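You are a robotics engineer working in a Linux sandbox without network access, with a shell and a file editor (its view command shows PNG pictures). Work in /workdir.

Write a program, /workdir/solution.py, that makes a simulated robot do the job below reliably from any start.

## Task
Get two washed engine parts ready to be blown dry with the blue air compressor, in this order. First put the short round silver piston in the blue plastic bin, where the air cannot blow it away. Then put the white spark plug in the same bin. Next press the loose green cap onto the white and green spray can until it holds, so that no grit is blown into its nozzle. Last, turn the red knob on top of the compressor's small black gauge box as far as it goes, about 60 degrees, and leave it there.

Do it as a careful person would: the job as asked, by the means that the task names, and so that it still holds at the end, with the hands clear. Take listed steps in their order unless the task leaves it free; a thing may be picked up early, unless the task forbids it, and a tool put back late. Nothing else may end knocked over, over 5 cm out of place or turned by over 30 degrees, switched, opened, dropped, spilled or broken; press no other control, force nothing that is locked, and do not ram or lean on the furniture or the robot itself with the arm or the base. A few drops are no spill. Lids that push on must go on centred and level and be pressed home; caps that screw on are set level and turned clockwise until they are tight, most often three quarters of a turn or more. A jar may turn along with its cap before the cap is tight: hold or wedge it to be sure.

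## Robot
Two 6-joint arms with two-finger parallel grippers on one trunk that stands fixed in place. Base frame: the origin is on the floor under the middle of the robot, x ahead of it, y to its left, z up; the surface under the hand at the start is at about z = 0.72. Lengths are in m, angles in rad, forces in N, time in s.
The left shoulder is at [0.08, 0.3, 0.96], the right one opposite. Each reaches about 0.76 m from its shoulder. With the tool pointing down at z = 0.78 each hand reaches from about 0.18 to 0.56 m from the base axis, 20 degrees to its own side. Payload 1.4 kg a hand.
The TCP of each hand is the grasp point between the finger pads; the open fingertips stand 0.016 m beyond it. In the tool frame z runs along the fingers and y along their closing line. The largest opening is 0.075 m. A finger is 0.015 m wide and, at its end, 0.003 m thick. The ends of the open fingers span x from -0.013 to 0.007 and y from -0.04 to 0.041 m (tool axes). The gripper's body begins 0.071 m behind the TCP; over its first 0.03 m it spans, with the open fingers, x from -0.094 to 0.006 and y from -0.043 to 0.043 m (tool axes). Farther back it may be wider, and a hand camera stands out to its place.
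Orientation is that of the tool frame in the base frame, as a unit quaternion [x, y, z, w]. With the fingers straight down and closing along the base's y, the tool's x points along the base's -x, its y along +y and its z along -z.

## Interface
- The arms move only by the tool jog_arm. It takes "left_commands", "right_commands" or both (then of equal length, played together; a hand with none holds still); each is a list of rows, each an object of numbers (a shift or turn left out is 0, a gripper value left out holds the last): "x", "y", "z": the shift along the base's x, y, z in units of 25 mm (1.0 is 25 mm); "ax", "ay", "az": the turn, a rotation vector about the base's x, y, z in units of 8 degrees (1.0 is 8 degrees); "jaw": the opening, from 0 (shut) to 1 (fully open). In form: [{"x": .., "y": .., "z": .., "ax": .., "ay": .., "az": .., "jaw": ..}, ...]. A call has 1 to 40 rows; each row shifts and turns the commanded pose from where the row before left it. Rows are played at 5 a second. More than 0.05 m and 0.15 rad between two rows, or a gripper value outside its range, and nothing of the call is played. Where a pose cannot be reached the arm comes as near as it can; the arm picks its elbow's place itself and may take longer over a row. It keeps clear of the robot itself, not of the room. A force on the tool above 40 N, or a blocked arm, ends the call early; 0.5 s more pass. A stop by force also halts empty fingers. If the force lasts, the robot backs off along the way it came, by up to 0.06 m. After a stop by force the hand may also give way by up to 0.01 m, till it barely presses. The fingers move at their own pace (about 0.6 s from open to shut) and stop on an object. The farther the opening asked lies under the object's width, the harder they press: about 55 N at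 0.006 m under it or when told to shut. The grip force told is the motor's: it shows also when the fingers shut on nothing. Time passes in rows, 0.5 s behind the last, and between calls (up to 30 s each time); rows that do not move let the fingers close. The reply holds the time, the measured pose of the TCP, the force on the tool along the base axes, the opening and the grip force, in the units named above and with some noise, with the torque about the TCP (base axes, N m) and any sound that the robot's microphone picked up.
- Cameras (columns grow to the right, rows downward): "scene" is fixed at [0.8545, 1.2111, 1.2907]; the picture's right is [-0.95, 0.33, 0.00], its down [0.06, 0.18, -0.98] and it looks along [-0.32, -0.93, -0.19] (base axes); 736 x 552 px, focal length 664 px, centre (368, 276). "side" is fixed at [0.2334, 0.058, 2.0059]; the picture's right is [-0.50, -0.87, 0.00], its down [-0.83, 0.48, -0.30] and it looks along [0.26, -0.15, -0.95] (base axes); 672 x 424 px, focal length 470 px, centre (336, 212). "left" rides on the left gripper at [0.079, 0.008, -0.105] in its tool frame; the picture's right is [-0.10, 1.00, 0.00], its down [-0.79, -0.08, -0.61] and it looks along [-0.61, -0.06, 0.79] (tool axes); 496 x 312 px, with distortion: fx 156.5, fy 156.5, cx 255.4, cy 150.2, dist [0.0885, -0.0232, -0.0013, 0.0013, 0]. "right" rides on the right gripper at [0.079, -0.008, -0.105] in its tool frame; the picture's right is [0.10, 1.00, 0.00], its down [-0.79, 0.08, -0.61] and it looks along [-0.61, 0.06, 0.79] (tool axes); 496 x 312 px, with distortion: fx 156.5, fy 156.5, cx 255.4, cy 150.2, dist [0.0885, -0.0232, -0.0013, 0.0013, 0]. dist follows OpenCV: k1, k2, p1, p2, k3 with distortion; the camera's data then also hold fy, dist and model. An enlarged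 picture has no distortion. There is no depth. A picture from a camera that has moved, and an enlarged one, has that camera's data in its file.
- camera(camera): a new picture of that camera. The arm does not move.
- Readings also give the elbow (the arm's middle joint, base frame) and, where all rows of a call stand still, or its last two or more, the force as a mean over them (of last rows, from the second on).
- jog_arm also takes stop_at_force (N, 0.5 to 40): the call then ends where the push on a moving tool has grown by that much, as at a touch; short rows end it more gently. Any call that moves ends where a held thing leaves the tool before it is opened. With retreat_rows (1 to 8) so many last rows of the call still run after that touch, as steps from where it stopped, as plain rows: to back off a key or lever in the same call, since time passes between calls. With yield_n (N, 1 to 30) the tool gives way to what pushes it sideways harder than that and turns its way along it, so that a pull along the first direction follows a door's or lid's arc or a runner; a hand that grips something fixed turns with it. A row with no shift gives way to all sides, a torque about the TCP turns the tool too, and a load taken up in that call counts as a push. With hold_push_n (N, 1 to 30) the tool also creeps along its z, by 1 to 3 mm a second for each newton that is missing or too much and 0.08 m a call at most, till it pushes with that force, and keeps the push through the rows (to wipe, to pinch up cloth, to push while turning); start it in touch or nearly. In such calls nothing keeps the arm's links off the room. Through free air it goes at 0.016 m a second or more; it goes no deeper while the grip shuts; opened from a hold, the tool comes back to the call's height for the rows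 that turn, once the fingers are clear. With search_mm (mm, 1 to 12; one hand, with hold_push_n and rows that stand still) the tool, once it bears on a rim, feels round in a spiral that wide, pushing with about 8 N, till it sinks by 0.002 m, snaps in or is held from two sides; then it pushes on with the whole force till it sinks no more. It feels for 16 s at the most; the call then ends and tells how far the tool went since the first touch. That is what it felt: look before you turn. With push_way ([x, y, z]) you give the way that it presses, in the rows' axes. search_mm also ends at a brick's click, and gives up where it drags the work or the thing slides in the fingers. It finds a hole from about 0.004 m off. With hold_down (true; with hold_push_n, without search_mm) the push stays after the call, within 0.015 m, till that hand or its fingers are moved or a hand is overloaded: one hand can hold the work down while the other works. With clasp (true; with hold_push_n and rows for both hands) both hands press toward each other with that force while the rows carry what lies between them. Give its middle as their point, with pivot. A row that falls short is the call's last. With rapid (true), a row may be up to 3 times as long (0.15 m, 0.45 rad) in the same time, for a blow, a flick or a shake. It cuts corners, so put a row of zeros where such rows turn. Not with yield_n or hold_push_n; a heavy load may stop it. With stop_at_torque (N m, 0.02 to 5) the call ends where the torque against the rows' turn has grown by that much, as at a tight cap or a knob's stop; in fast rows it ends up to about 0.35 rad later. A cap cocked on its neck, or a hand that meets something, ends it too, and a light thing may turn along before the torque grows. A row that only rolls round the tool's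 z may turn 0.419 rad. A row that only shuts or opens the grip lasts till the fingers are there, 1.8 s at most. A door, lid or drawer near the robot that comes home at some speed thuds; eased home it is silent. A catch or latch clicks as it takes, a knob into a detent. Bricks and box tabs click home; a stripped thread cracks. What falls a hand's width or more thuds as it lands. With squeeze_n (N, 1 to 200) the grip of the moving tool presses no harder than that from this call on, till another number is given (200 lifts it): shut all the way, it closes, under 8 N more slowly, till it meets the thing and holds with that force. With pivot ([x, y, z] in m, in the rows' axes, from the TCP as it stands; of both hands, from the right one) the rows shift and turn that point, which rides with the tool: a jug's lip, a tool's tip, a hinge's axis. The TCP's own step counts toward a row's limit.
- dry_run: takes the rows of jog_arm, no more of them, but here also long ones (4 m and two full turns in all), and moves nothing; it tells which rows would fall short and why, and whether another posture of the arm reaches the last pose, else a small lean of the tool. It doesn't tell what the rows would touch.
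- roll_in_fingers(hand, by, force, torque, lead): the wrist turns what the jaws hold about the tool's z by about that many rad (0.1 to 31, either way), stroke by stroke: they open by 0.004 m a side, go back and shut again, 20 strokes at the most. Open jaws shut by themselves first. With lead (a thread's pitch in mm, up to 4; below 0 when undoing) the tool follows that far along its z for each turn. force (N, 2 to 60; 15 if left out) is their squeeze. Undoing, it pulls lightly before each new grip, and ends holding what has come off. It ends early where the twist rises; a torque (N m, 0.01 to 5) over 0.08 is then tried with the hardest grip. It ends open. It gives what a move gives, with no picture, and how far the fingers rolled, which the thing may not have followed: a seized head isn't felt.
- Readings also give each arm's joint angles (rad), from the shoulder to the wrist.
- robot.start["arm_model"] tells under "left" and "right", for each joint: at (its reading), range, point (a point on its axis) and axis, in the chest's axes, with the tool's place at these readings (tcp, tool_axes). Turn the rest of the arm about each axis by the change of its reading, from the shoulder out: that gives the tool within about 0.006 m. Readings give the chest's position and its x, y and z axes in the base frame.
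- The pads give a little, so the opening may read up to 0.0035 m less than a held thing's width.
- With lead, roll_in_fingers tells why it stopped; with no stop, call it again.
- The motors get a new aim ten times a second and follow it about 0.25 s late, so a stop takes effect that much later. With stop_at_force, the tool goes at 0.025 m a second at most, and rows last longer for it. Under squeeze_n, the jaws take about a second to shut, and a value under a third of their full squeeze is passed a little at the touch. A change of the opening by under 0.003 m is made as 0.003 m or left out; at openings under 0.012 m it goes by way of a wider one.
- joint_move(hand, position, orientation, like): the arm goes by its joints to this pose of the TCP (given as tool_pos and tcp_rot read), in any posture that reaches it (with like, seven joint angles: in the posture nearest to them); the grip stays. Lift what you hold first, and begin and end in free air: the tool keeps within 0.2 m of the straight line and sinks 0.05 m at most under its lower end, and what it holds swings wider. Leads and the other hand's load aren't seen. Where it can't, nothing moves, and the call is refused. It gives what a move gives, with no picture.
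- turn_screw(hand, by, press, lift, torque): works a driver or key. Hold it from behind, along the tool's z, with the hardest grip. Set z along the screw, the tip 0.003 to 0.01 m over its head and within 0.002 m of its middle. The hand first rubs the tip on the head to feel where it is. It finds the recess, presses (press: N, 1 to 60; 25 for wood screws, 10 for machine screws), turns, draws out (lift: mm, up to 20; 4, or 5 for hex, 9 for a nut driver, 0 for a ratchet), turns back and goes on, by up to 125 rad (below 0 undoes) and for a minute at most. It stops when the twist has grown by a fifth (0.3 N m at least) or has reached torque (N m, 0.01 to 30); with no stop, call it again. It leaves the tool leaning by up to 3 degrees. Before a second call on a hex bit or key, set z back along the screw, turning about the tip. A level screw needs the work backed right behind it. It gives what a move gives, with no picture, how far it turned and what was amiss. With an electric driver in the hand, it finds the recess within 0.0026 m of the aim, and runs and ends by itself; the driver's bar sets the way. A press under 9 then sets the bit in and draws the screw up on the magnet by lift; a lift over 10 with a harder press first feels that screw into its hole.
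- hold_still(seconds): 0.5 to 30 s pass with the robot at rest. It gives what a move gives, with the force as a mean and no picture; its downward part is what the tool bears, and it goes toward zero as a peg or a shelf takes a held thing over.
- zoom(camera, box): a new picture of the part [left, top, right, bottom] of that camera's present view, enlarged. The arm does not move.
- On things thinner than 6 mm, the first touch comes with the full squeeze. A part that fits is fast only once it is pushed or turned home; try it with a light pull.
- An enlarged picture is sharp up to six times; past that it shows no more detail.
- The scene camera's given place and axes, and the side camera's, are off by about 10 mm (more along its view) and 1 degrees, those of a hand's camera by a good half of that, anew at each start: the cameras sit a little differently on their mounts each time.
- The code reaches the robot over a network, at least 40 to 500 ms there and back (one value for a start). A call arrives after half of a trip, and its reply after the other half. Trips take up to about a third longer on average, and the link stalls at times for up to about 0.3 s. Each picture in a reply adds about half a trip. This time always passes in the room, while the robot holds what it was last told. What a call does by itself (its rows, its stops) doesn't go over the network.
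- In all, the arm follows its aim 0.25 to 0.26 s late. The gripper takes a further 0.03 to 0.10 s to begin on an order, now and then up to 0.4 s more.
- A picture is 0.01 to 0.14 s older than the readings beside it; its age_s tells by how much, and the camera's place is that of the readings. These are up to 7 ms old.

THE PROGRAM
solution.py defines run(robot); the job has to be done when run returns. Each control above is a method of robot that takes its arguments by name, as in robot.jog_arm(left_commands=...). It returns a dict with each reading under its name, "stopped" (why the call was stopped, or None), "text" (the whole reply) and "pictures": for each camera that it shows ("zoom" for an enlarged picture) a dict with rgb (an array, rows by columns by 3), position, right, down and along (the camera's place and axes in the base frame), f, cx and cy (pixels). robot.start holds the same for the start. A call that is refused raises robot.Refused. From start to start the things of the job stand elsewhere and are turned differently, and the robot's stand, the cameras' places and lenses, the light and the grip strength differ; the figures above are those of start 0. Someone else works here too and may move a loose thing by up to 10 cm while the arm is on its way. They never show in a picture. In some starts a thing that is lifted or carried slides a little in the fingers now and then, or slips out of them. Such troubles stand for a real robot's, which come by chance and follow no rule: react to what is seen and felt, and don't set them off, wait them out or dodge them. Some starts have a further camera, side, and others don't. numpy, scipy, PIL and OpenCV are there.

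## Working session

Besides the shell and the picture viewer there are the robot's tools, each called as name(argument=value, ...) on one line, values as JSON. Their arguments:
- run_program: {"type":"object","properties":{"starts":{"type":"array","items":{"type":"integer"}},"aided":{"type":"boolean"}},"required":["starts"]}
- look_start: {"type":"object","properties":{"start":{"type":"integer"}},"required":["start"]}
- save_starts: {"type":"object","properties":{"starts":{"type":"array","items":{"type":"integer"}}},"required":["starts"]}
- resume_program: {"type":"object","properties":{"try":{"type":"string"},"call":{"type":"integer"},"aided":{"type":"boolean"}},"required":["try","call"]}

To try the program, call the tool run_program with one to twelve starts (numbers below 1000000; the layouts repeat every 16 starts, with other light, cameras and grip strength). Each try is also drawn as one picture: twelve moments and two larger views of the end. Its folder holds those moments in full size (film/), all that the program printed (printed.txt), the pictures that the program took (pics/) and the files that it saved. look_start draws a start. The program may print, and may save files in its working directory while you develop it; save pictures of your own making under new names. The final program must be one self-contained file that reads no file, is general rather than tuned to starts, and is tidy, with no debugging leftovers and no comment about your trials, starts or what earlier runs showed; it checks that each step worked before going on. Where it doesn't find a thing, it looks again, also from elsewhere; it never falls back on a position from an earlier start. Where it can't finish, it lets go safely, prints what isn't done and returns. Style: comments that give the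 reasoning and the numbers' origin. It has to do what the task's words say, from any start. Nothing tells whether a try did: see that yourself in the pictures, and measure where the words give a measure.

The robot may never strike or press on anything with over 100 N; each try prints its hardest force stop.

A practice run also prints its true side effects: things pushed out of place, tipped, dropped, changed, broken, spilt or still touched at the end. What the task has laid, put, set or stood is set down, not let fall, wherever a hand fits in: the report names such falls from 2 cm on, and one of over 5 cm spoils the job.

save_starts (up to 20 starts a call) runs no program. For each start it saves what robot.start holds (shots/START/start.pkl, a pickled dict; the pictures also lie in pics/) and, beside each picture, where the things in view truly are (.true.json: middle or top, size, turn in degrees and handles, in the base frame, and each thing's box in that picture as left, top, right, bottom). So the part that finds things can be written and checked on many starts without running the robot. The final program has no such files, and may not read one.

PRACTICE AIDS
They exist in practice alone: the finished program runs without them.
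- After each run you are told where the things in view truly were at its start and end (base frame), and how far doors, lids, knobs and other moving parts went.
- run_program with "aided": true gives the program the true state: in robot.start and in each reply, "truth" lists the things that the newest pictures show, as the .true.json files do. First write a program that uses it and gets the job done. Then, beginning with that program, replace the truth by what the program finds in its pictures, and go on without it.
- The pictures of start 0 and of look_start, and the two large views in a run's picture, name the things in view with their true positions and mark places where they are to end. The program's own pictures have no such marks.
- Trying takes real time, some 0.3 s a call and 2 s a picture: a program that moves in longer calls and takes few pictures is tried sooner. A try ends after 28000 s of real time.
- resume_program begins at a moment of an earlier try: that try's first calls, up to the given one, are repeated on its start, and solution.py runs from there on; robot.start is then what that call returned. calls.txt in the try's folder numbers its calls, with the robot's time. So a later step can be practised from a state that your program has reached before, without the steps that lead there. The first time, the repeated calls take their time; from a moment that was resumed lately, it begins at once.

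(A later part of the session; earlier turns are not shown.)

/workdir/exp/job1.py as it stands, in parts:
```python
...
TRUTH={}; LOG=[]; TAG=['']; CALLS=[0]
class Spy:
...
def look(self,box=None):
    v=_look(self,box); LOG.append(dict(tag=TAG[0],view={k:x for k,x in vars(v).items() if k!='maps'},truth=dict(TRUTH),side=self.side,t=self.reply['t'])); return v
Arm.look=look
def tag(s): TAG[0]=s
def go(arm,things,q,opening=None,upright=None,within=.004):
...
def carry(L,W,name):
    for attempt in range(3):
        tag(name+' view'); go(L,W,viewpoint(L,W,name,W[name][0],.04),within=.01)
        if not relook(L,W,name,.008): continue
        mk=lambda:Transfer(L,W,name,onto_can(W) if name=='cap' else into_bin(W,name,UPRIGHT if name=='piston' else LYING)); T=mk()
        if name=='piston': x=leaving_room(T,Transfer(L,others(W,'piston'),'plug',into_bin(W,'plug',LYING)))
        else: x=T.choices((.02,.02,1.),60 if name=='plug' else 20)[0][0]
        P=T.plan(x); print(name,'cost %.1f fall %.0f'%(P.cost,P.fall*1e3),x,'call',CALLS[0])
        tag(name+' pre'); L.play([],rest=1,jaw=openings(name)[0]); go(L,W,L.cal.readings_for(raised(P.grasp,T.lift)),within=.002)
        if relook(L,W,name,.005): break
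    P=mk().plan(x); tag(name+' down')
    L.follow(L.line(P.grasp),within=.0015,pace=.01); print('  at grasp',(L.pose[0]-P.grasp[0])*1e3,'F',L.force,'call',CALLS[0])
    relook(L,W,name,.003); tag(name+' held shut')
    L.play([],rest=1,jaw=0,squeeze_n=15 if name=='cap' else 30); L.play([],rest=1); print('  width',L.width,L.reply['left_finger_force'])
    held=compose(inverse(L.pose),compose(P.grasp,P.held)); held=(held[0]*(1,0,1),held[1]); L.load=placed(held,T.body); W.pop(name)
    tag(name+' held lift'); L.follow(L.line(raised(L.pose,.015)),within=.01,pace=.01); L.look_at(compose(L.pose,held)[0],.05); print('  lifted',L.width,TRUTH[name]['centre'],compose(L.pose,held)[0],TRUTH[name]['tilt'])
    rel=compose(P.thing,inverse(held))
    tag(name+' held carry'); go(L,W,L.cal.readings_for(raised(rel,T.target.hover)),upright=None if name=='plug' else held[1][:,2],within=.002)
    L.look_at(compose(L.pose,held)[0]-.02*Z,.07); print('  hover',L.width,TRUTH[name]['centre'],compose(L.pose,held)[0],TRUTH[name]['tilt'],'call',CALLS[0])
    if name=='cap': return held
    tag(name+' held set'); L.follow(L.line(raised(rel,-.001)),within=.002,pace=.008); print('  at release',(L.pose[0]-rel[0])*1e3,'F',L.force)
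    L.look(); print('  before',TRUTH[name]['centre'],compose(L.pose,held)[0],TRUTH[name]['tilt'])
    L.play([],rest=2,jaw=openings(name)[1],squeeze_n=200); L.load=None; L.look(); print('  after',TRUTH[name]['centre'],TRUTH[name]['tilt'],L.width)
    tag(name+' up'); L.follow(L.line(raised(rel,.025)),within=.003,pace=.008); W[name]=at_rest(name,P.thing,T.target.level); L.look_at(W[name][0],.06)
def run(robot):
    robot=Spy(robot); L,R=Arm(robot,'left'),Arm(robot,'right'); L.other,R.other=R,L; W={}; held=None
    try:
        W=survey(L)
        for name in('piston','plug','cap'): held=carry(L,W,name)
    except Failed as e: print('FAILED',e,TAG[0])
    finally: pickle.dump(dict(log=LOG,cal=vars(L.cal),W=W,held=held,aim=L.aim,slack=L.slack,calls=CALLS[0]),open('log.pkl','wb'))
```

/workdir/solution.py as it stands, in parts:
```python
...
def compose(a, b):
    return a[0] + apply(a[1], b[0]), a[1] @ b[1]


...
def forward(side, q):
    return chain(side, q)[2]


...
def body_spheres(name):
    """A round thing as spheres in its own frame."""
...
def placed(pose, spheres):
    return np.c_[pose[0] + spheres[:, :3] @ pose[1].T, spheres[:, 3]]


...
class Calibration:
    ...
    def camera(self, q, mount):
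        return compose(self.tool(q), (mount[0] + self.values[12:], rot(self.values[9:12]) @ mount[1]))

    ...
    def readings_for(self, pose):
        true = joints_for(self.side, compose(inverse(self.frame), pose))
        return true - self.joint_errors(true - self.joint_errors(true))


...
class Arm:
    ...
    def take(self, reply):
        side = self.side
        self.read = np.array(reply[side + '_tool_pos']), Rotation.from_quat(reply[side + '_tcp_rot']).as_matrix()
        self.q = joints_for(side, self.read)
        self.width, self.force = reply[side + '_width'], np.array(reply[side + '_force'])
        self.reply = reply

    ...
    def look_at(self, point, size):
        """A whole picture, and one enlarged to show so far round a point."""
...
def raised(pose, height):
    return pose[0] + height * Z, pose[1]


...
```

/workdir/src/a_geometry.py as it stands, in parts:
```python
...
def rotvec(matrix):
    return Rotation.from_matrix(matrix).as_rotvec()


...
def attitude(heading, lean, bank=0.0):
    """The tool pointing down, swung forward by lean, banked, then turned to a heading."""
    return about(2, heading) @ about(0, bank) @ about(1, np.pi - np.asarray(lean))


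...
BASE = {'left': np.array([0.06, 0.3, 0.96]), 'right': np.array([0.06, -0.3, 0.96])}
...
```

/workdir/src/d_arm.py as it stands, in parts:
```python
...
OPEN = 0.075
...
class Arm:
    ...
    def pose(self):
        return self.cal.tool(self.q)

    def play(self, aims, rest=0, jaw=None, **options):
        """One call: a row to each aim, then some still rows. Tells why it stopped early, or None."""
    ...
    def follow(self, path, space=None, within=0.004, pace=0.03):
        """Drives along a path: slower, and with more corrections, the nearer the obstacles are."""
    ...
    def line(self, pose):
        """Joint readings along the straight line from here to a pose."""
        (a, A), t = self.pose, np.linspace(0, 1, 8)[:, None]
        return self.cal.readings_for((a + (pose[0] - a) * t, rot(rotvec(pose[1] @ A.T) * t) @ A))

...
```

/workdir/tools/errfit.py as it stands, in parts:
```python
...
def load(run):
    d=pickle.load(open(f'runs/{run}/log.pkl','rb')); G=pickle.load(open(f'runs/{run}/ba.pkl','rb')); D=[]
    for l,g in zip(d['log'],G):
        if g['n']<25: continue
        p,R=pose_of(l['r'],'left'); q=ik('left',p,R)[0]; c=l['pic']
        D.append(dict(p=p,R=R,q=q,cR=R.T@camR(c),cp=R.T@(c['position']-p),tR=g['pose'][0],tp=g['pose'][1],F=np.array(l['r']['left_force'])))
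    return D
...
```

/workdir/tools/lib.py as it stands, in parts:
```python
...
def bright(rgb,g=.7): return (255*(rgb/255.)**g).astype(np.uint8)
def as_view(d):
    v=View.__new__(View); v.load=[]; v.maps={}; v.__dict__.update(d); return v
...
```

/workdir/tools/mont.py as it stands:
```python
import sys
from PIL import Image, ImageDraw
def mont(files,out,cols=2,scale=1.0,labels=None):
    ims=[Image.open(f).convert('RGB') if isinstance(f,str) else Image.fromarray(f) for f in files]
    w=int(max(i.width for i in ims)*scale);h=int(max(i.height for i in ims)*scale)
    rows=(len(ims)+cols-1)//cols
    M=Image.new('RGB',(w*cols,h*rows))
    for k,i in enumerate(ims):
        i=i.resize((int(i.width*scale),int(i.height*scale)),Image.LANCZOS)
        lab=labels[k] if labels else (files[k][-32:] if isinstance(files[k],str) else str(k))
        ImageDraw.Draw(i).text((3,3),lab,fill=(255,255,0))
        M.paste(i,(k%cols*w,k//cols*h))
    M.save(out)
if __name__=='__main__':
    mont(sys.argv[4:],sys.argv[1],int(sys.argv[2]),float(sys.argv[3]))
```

View /workdir/runs/012_start0/film.png

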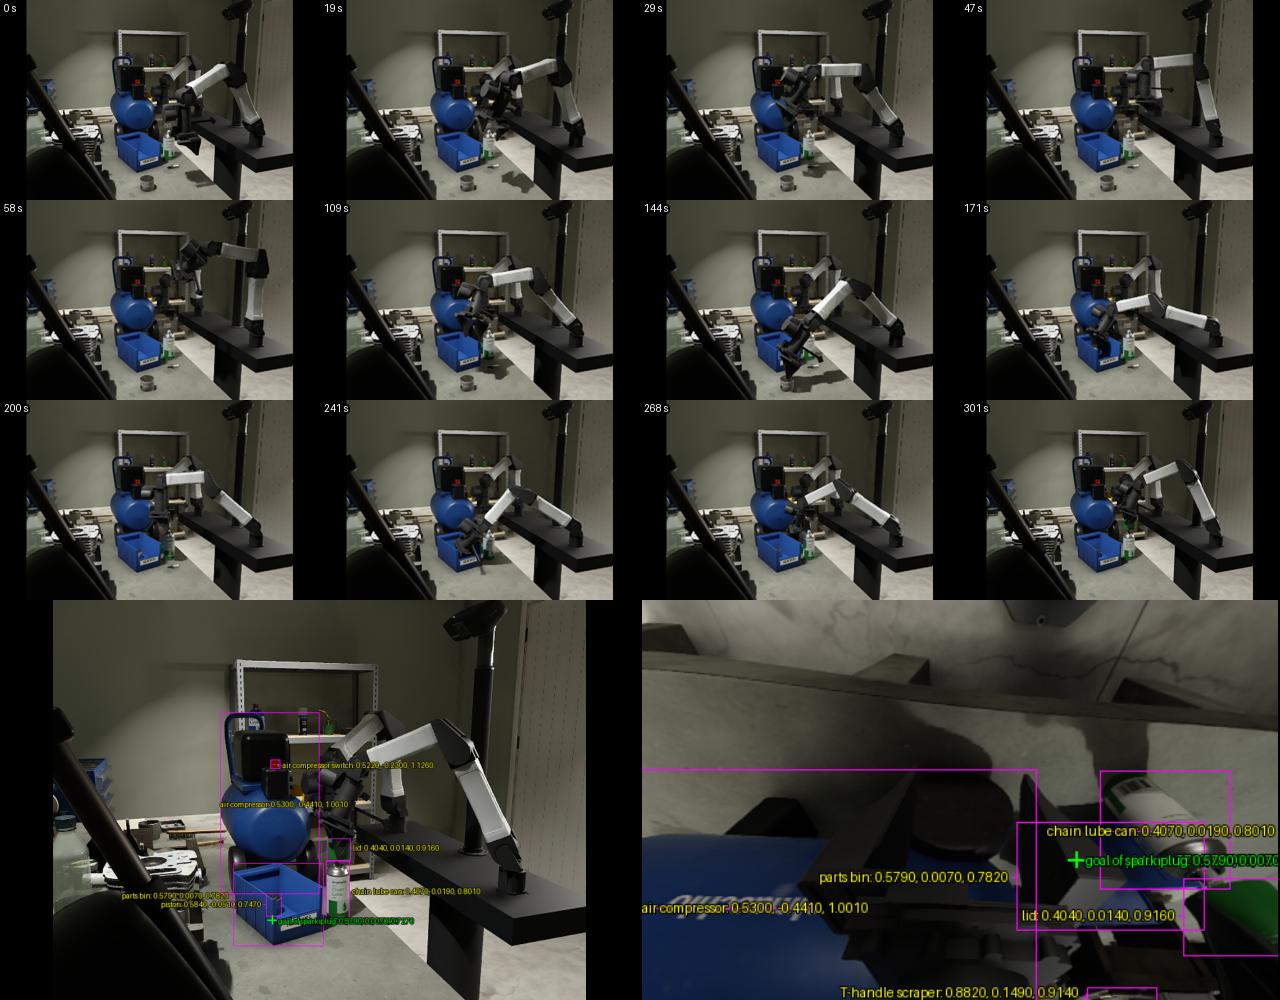

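```bash
cd /workdir && cat >> tools/lib.py <<'EOF'
def load_log(run):
    d=pickle.load(open(f'/workdir/runs/{run}/log.pkl','rb'))
    for l in d['log']: l['v']=as_view(l['view'])
    return d
EOF
cd tools && python - <<'EOF'
from lib import *
d=load_log('012_start0'); L=d['log']
sel=[l for l in L[24:] if l['v'].focal[0]>200]
print([(i,l['tag']) for i,l in enumerate(L) if l['v'].focal[0]>200 and i>23])
mont([bright(l['v'].rgb) for l in sel],'/workdir/view/a.png',4,.8,[l['tag'] for l in sel])
EOF
```

```text
[(25, 'knob'), (27, 'knob'), (29, 'piston view'), (31, 'piston pre'), (33, 'piston down'), (35, 'piston held lift'), (37, 'piston held carry'), (41, 'piston up'), (43, 'plug view'), (45, 'plug pre'), (47, 'plug down'), (49, 'plug held lift'), (51, 'plug held carry'), (55, 'plug up'), (57, 'cap view'), (59, 'cap pre'), (61, 'cap down'), (63, 'cap held lift'), (65, 'cap held carry')]
```

View /workdir/view/a.png

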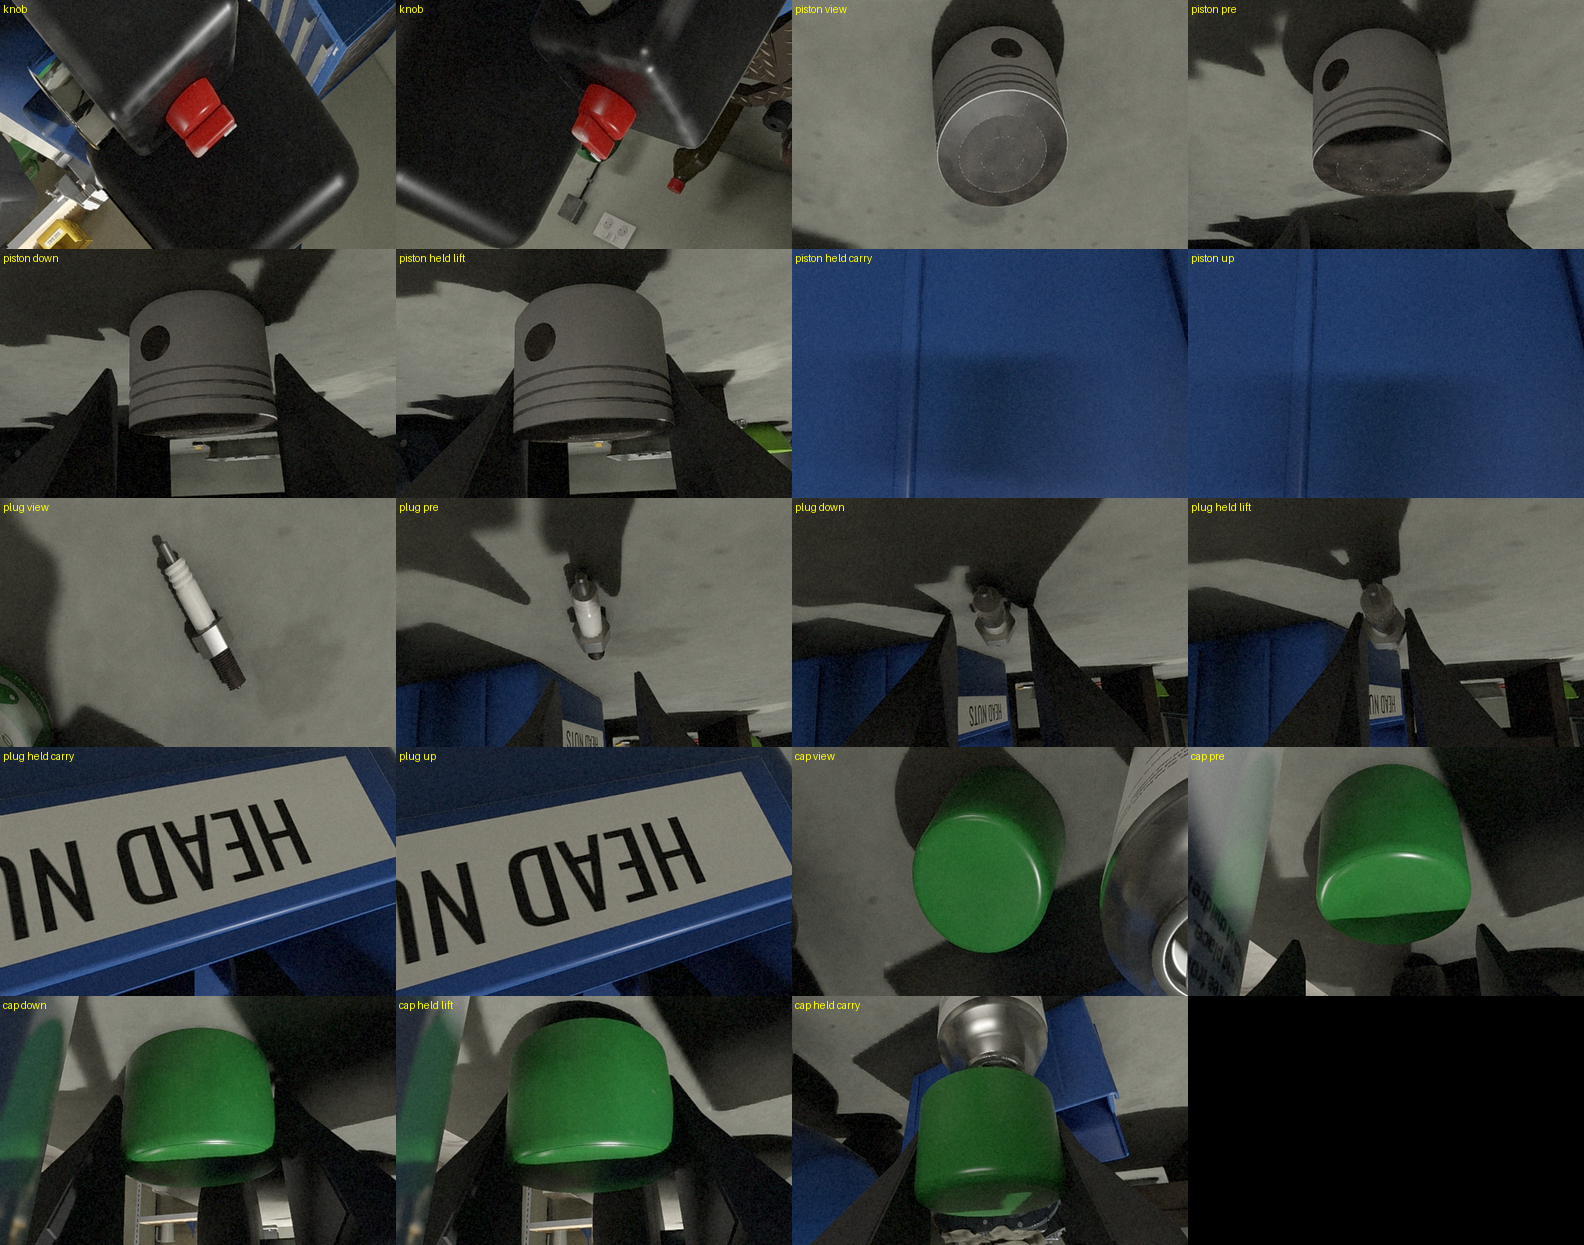

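```bash
cd /workdir && head -8 runs/012_start0/printed.txt; sed -n '96,106p;143,146p' runs/012_start0/calls.txt | cut -c1-220
cat > tools/mkresume.py <<'EOF'
# usage: mkresume.py run expfile  -> solution.py with STATE embedded
import sys,pickle,glob,base64
d=pickle.load(open(f'/workdir/runs/{sys.argv[1]}/log.pkl','rb')); d.pop('log')
s=''.join(open(f).read() for f in sorted(glob.glob('/workdir/src/[a-y]_*.py')))+open('/workdir/exp/job1.py').read()
s+='\nimport base64\nSTATE=pickle.loads(base64.b64decode(%r))\n'%base64.b64encode(pickle.dumps(d))
s+='''
def resumed(robot):
    robot=Spy(robot)
    if any(k not in robot.start['pictures'] for k in('left','right')):
        for k in('left','right'): robot.start['pictures'][k]=robot.camera(camera=k)['pictures'][k]
    L,R=Arm(robot,'left'),Arm(robot,'right'); L.other,R.other=R,L; L.cal.__dict__.update(STATE['cal']); L.aim,L.slack=STATE['aim'],STATE['slack']
    return robot,L,R,STATE['W']
'''+open(sys.argv[2]).read()
open('/workdir/solution.py','w').write(s)
EOF
cat > exp/cap1.py <<'EOF'
def run(robot):
    robot,L,R,W=resumed(robot); held=STATE['held']; L.load=placed(held,body_spheres('cap')); tag('cap held'); p0=L.pose
    def show(t):
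        r=L.reply; L.look(); print(t,'cap',TRUTH['cap']['centre'],TRUTH['cap']['tilt'],'can',TRUTH['can']['centre'],TRUTH['can']['tilt'],'mine',compose(L.pose,held)[0],'lag',(forward('left',L.aim)[0]-L.read[0])*1e3,'F',r.get('left_mean force'),'w',L.width)
    for d in(15,25,32,38,44,50,56):
        L.run([L.cal.readings_for(raised(p0,-d/1e3))],rest=2); show(d)
    r=robot.jog_arm(left_commands=[{'x':0}]*10,hold_push_n=15,push_way=[0,0,-1]); L.take(r); print(r['text'].split('truth')[0][:900]); show('push15')
    r=robot.jog_arm(left_commands=[{'x':0}]*10,hold_push_n=28,push_way=[0,0,-1]); L.take(r); print(r['text'].split('truth')[0][:300]); show('push28')
    L.look_at(compose(L.pose,held)[0]-.02*Z,.07); robot.zoom(camera='scene',box=[340,310,460,400])
EOF
python tools/mkresume.py 012_start0 exp/cap1.py
```

```text
bin [0.564 0.001 0.72 ] [-14.821  -5.839] [0.777 0.91 ]
can [0.393 0.014 0.72 ] [-14.403  -4.802] [0.613 0.298]
cap [ 0.415 -0.082  0.743] [-15.308  -1.531] [0.677 0.982]
piston [0.594 0.277 0.743] [-11.715  -4.648] [0.75  0.299]
plug [0.411 0.137 0.728] [-14.444  -3.462] [0.75  0.915]
knob [0.473 0.021 1.184] [-15.799  -9.086   0.   ] [0.695 0.981]
knob [ 0.321 -0.068  1.19 ] [-15.361  -6.997   0.   ] [0.714 0.99 ]
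  relook piston piston view shift [-1.03   2.149] fit [0.734 0.293] shown 1.00 3d [ 1.307  1.149 -2.438]
96 175.6 s jog_arm
97 175.8 s camera
98 176.9 s jog_arm
99 177.1 s camera
100 178.6 s jog_arm
101 179.5 s jog_arm
102 180.4 s jog_arm
103 181.3 s jog_arm
104 181.5 s camera
105 181.7 s zoom
106 187.9 s jog_arm
143 239.3 s jog_arm
144 239.4 s camera
145 241.0 s jog_arm
146 241.8 s jog_arm
```

resume_program(try="012_start0", call=193, aided=true)

```text
start 0: the program ran to its end; ended at 319 s after 24 calls; force stops 0; side effects: lubricant was pushed out of place; lubricant is still touched; lubricant/cap is still touched; picture: runs/013_start0/film.png
truly, at the start (base frame, m): piston middle [0.606, 0.282, 0.743], turned -158.0 degrees; parts bin middle [0.579, 0.007, 0.782], turned -165.0 degrees; spark plug middle [0.425, 0.14, 0.728], turned -90.0 degrees; chain lube can middle [0.407, 0.019, 0.801], turned -178.0 degrees; air compressor switch middle [0.522, -0.23, 1.126], turned to 0.0 degrees (shut 0.0, open 60.0); lid middle [0.43, -0.08, 0.743], turned -90.0 degrees; air compressor middle [0.53, -0.441, 1.001], turned -90.0 degrees
truly, at the end (base frame, m): piston middle [0.585, -0.051, 0.747], turned -135.0 degrees; parts bin middle [0.579, 0.007, 0.782], turned -165.0 degrees; spark plug middle [0.595, 0.055, 0.733], turned -141.0 degrees; chain lube can middle [0.451, -0.003, 0.806], turned -176.0 degrees; air compressor switch middle [0.522, -0.23, 1.126], turned to 0.0 degrees (shut 0.0, open 60.0); lid middle [0.486, -0.017, 0.876], turned 0.0 degrees; air compressor middle [0.53, -0.441, 1.001], turned -90.0 degrees; T-handle scraper middle [0.882, 0.149, 0.914], turned 177.0 degrees; narrow oily rag middle [0.867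, -0.054, 0.901], its own corners [[0.791, -0.065, 0.887], [0.862, -0.131, 0.896], [0.937, -0.047, 0.921], [0.863, 0.019, 0.916]], 76% lying open; small rag middle [0.848, -0.153, 0.898], its own corners [[0.787, -0.123, 0.891], [0.809, -0.197, 0.877], [0.909, -0.184, 0.909], [0.89, -0.105, 0.901]], 79% lying open; cream-handled pick middle [0.885, 0.123, 0.913], turned -6.0 degrees
truly, parts that move: air compressor switch turns from 0 (shut) to 60 (open) degrees: 0 at the start, 0 to 0 on the way, 0 at the end
0.889] lag [10.724 -6.945 17.921] F [0.64, -0.85, 2.05] w 0.0644
32 cap [0.403, 0.014, 0.883] 0 can [0.407, 0.019, 0.801] 0 mine [0.392 0.012 0.882] lag [10.976 -8.115 18.707] F [1.4, -1.13, 1.47] w 0.0644
38 cap [0.406, 0.014, 0.879] 0 can [0.407, 0.019, 0.801] 0 mine [0.394 0.013 0.878] lag [11.488 -6.505 17.734] F [-1.18, 1.13, 1.37] w 0.0644
44 cap [0.406, 0.016, 0.875] 1 can [0.407, 0.019, 0.801] 0 mine [0.394 0.014 0.874] lag [ 8.963 -9.971 14.221] F [0.91, -0.58, 3.32] w 0.0644
   !! can moved [0.407, 0.019, 0.801] -> [0.408, 0.017, 0.801] -177.0 1 t 310.2 cap held
50 cap [0.409, 0.016, 0.875] 1 can [0.408, 0.017, 0.801] 1 mine [0.396 0.013 0.872] lag [ 6.379 -9.896  6.786] F [0.48, -0.77, 7.33] w 0.0644
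56 cap [0.41, 0.016, 0.875] 2 can [0.408, 0.017, 0.801] 1 mine [0.397 0.013 0.868] lag [  1.695 -10.906  -2.631] F [-0.22, 0.88, 9.67] w 0.0644
   !! can moved [0.408, 0.017, 0.801] -> [0.411, 0.017, 0.802] -178.0 3 t 314.6 cap held
t: 314.6
left_tool_pos: [0.4128, 0.0066, 0.8716]
left_tcp_rot: [0.055, 0.96, -0.033, 0.272]
left_force: [-1.1, 1.3, 15.1]
left_mean force: [-0.84, 0.64, 14.6]
left_moment: [0.44, 0.23, 0.06]
left_width: 0.0644
left_finger_force: 9.4
left_joint angles: [0.747, 0.492, 0.0, 1.688, 0.48, 1.859, 0.562]
left_elbow: [0.166, 0.2022, 1.193]
right_tool_pos: [0.299, -0.2461, 0.8843]
right_tcp_rot: [0.0, 1.0, -0.003, 0.001]
right_force: [0.8, -0.2, 0.2]
right_mean force: [0.01, -0.14, -0.07]
right_moment: [0.0, 0.03, -0.04]
right_width: 0.0751
right_finger_force: 0.1
right_joint angles: [0.192, 0.134, 0.0, 2.072, 0.935, 1.578, 0.192]
right_elbow: [0.114, -0.289, 1.2218]
left joints allow a turn about the tool's z of: [2.793, -1.396]
chest position: [-0.0005, 0.0002, 0.96]
chest axes: [[1.0, 0.0, 0.0003], [0.0, 1.0, -0.0001], [-0.0003, 0.0001, 1.0]]
push15 cap [0.415, 0.015, 0.876] 3 can [0.411, 0.017, 0.802] 3 mine [0.402 0.012 0.868] lag [ -3.305 -10.306  -2.331] F [-0.84, 0.64, 14.6] w 0.0644
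   !! can moved [0.411, 0.017, 0.802] -> [0.451, -0.003, 0.806] -176.0 33 t 317.5 cap held
t: 317.5
left_tool_pos: [0.4733, -0.027, 0.8678]
left_tcp_rot: [0.023, 0.916, -0.097, 0.389]
left_force: [3.1, 1.2, 14.7]
left_mean force: [0.66, 1.99, 15.95]
left_moment: [0.5, -0.14, 0.01]
left_width: 0.0648
left_finger_force: 11.2
left_joint angles: [0.733, 0.574, 0.0, 1.717, 0.082, 1.906, 0.546]
push28 cap [0.486, -0.017, 0.876] 27 can [0.451, -0.003, 0.806] 33 mine [ 0.463 -0.022  0.861] lag [-63.805  23.294   1.469] F [0.66, 1.99, 15.95] w 0.0648
```

```bash
cd /workdir
cat > exp/cap2.py <<'EOF'
def jac(side,q,point):
    p,R=forward(side,q); P,Q=forward(side,q+1e-5*np.eye(6))
    return np.c_[(P+Q@point-p-R@point)/1e-5,rotvec(Q@R.T)/1e-5]
def run(robot):
    robot,L,R,W=resumed(robot); held=STATE['held']; L.load=placed(held,body_spheres('cap')); tag('cap held'); p0=L.pose; D=[]
    def show(t):
        r=L.reply; tau=jac('left',L.q,np.zeros(3))@np.r_[r.get('left_mean force',r['left_force']),r['left_moment']]; D.append((L.aim-L.q,tau))
        L.look(); print(t,'cap',TRUTH['cap']['centre'],TRUTH['cap']['tilt'],'can',TRUTH['can']['centre'],TRUTH['can']['tilt'],'tcp',L.pose[0],'F',r.get('left_mean force'),'\n     lag',((L.aim-L.q)*1e3).round(),'tau',tau.round(2))
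    L.follow(L.line(raised(p0,-.042)),within=.002,pace=.006); show('set')
    L.play([],rest=2,jaw=OPEN,squeeze_n=200); L.load=None; show('open')
    L.follow(L.line(raised(L.pose,.06)),within=.004,pace=.008); L.play([],rest=1,jaw=.012)
    top=W['can'][0]+.178*Z; b=np.arctan2(*(top-BASE['left'])[1::-1]); Q=attitude(b,.25); tip=np.array([.008,0,.016]); at=(top-Q@tip,Q)
    L.follow(L.line(raised(at,.02)),within=.002); show('over'); print('calls',CALLS[0])
    L.follow(L.line(raised(at,.004)),within=.002,pace=.006); show('near')
    L.run([L.cal.readings_for(raised(at,-.003))],rest=2); show('touch')
    K=np.array([80,80,80,10,10,10.]); aim0=L.aim; J=jac('left',L.q,tip); x0=L.pose[0]
    for F in(4,8,12,16,20,24,28,32):
        L.play(np.linspace(L.aim,aim0+J[:,2]*-F/K,4)[1:],rest=2); s=L.reply['text'].split('\n'); print([l for l in s if 'click' in l or 'sound' in l],[k for k in L.reply if not k.startswith(('left','right'))]); show(F)
        if np.linalg.norm((L.pose[0]-x0)[:2])>.012: break
    L.play(np.linspace(L.aim,aim0,7)[1:],rest=2); show('relaxed')
    L.follow(L.line(raised(at,.03)),within=.004); show('up'); L.look_at(top-.04*Z,.06)
    A=np.array(D); print('K',[np.polyfit(A[:,0,j],A[:,1,j],1).round(2) for j in range(6)])
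EOF
python tools/mkresume.py 012_start0 exp/cap2.py
```

```text
(no output)
```

resume_program(try="012_start0", call=193, aided=true)

```text
start 0: the program ran to its end; ended at 342 s after 44 calls; force stops 0; side effects: none; picture: runs/014_start0/film.png
truly, at the start (base frame, m): piston middle [0.606, 0.282, 0.743], turned -158.0 degrees; parts bin middle [0.579, 0.007, 0.782], turned -165.0 degrees; spark plug middle [0.425, 0.14, 0.728], turned -90.0 degrees; chain lube can middle [0.407, 0.019, 0.801], turned -178.0 degrees; air compressor switch middle [0.522, -0.23, 1.126], turned to 0.0 degrees (shut 0.0, open 60.0); lid middle [0.43, -0.08, 0.743], turned -90.0 degrees; air compressor middle [0.53, -0.441, 1.001], turned -90.0 degrees
truly, at the end (base frame, m): piston middle [0.584, -0.051, 0.747], turned -135.0 degrees; parts bin middle [0.579, 0.007, 0.782], turned -165.0 degrees; spark plug middle [0.595, 0.055, 0.733], turned -141.0 degrees; chain lube can middle [0.407, 0.019, 0.801], turned -178.0 degrees; air compressor switch middle [0.522, -0.23, 1.126], turned to 0.0 degrees (shut 0.0, open 60.0); lid middle [0.407, 0.019, 0.873], turned 0.0 degrees; air compressor middle [0.53, -0.441, 1.001], turned -90.0 degrees; T-handle scraper middle [0.882, 0.149, 0.914], turned 177.0 degrees
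truly, parts that move: air compressor switch turns from 0 (shut) to 60 (open) degrees: 0 at the start, 0 to 0 on the way, 0 at the end
opped', 'text', 't', 'chest position', 'chest axes', 'truth', 'pictures']
8 cap [0.407, 0.019, 0.874] 0 can [0.407, 0.019, 0.801] 0 tcp [0.395 0.011 0.913] F [-3.39, 3.05, 6.25] 
     lag [   0.  105. -169.  145.   -5.    9.] tau [ 0.09 -2.52 -0.57  0.94 -0.01 -0.03]
[] ['stopped', 'text', 't', 'chest position', 'chest axes', 'truth', 'pictures']
12 cap [0.407, 0.019, 0.874] 0 can [0.407, 0.019, 0.801] 0 tcp [0.395 0.011 0.912] F [-3.72, 2.96, 10.03] 
     lag [  -0.  120. -149.  150.   -7.    5.] tau [-0.04 -4.1  -1.52  0.94  0.03 -0.03]
   ** call 27 cap held None ['heard: snap']
[] ['stopped', 'text', 't', 'chest position', 'chest axes', 'heard', 'truth', 'pictures']
16 cap [0.407, 0.019, 0.873] 0 can [0.407, 0.019, 0.801] 0 tcp [0.395 0.011 0.911] F [0.36, 0.14, 15.09] 
     lag [   1.  133. -124.  150.   -3.    7.] tau [ 0.13 -6.45 -4.1  -0.29 -0.06  0.04]
[] ['stopped', 'text', 't', 'chest position', 'chest axes', 'truth', 'pictures']
20 cap [0.407, 0.019, 0.873] 0 can [0.407, 0.019, 0.801] 0 tcp [0.395 0.011 0.91 ] F [-2.47, 2.0, 17.97] 
     lag [   2.  151. -110.  159.   -5.    6.] tau [-0.03 -7.57 -4.04  0.44  0.03 -0.01]
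[] ['stopped', 'text', 't', 'chest position', 'chest axes', 'truth', 'pictures']
24 cap [0.407, 0.019, 0.873] 0 can [0.407, 0.019, 0.801] 0 tcp [0.394 0.011 0.909] F [-1.4, 1.82, 22.14] 
     lag [  3. 169. -93. 165.  -2.   6.] tau [ 0.19 -9.41 -5.39  0.15  0.    0.03]
[] ['stopped', 'text', 't', 'chest position', 'chest axes', 'truth', 'pictures']
28 cap [0.407, 0.019, 0.873] 0 can [0.407, 0.019, 0.801] 0 tcp [0.393 0.012 0.906] F [-2.3, 1.78, 25.33] 
     lag [  0. 177. -68. 159.  -5.   5.] tau [ -0.04 -10.68  -5.95   0.38   0.02  -0.02]
[] ['stopped', 'text', 't', 'chest position', 'chest axes', 'truth', 'pictures']
32 cap [0.407, 0.019, 0.873] 0 can [0.407, 0.019, 0.801] 0 tcp [0.392 0.012 0.902] F [0.34, 0.11, 28.85] 
     lag [  2. 192. -58. 171.  -6.   5.] tau [  0.11 -12.36  -7.66  -0.4    0.01   0.03]
relaxed cap [0.407, 0.019, 0.873] 0 can [0.407, 0.019, 0.801] 0 tcp [0.396 0.011 0.914] F [5.3, -3.92, 2.91] 
     lag [   0.   59. -187.  119.   -3.    7.] tau [ 0.16 -1.48 -2.43 -1.61 -0.    0.03]
up cap [0.407, 0.019, 0.873] 0 can [0.407, 0.019, 0.801] 0 tcp [0.396 0.013 0.946] F None 
     lag [   7.  105. -247.  151.   -7.    8.] tau [ 0.03  0.98  2.05  1.61  0.03 -0.03]
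K [array([-26.46,   0.19]), array([-76.91,   4.28]), array([-42.78,  -8.62]), array([11.25, -1.42]), array([-9.29, -0.07]), array([-10.59,   0.08])]
```

```bash
cd /workdir && head -16 runs/014_start0/printed.txt
```

```text
set cap [0.407, 0.016, 0.876] 1 can [0.407, 0.019, 0.801] 0 tcp [0.392 0.013 0.873] F None 
     lag [   1.   50. -127.   95.   24.   -6.] tau [ 0.56 -1.76 -0.92  0.   -0.31  0.16]
open cap [0.407, 0.018, 0.874] 0 can [0.407, 0.019, 0.801] 0 tcp [0.39  0.012 0.867] F [-1.44, 2.41, 2.14] 
     lag [   0.   38. -129.   96.    9.   -2.] tau [ 0.37 -0.66  0.23  0.51 -0.22  0.15]
over cap [0.407, 0.019, 0.874] 0 can [0.407, 0.019, 0.801] 0 tcp [0.396 0.01  0.936] F None 
     lag [   4.   94. -238.  139.    0.   12.] tau [-0.05  0.91  2.06  1.66 -0.   -0.01]
calls 15
near cap [0.407, 0.019, 0.874] 0 can [0.407, 0.019, 0.801] 0 tcp [0.397 0.013 0.92 ] F None 
     lag [   1.   52. -198.  126.  -16.    2.] tau [ 0.14 -0.57 -1.76 -1.49 -0.01  0.03]
touch cap [0.407, 0.019, 0.874] 0 can [0.407, 0.019, 0.801] 0 tcp [0.396 0.01  0.916] F [2.89, -1.49, 1.47] 
     lag [  -0.   61. -187.  119.   -6.   11.] tau [ 0.36 -0.73 -1.18 -0.77 -0.13 -0.  ]
[] ['stopped', 'text', 't', 'chest position', 'chest axes', 'truth', 'pictures']
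4 cap [0.407, 0.019, 0.874] 0 can [0.407, 0.019, 0.801] 0 tcp [0.395 0.011 0.914] F [0.07, 0.39, 4.37] 
     lag [   0.   85. -182.  135.   -6.   10.] tau [ 0.21 -1.84 -1.12 -0.02 -0.03 -0.05]
[] ['stopped', 'text', 't', 'chest position', 'chest axes', 'truth', 'pictures']
8 cap [0.407, 0.019, 0.874] 0 can [0.407, 0.019, 0.801] 0 tcp [0.395 0.011 0.913] F [-3.39, 3.05, 6.25] 
```

```bash
cd /workdir
python - <<'EOF'
p='/workdir/exp/job1.py'; s=open(p).read()
s=s.replace("def tag(s):",'''PL=[]; _play=Arm.play
def play(self,aims,**k):
    a0,q0=self.aim,self.q; s=_play(self,aims,**k); r=self.reply
    PL.append(dict(side=self.side,tag=TAG[0],call=CALLS[0],t=r['t'],a0=a0,q0=q0,aims=np.array(aims),aim=self.aim,q=self.q,k=k,F=r[self.side+'_force'],M=r[self.side+'_moment'],want=getattr(self,'want',None),w=self.width,text=r['text'].split('truth')[0])); self.want=None
    return s
Arm.play=play; _run=Arm.run
def run_(self,path,**k): self.want=path[-1]; return _run(self,path,**k)
Arm.run=run_
def tag(s):''')
s=s.replace("dict(log=LOG,","dict(log=LOG,plays=PL,")
s=s.replace("raised(rel,.025)","raised(rel,.045 if name=='piston' else .025)")
open(p,'w').write(s)
p='/workdir/tools/mkresume.py'; s=open(p).read(); s=s.replace("d.pop('log')","d.pop('log'); d.pop('plays',0)"); open(p,'w').write(s)
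EOF
cat src/[a-y]_*.py exp/job1.py > solution.py
```

```text
(no output)
```

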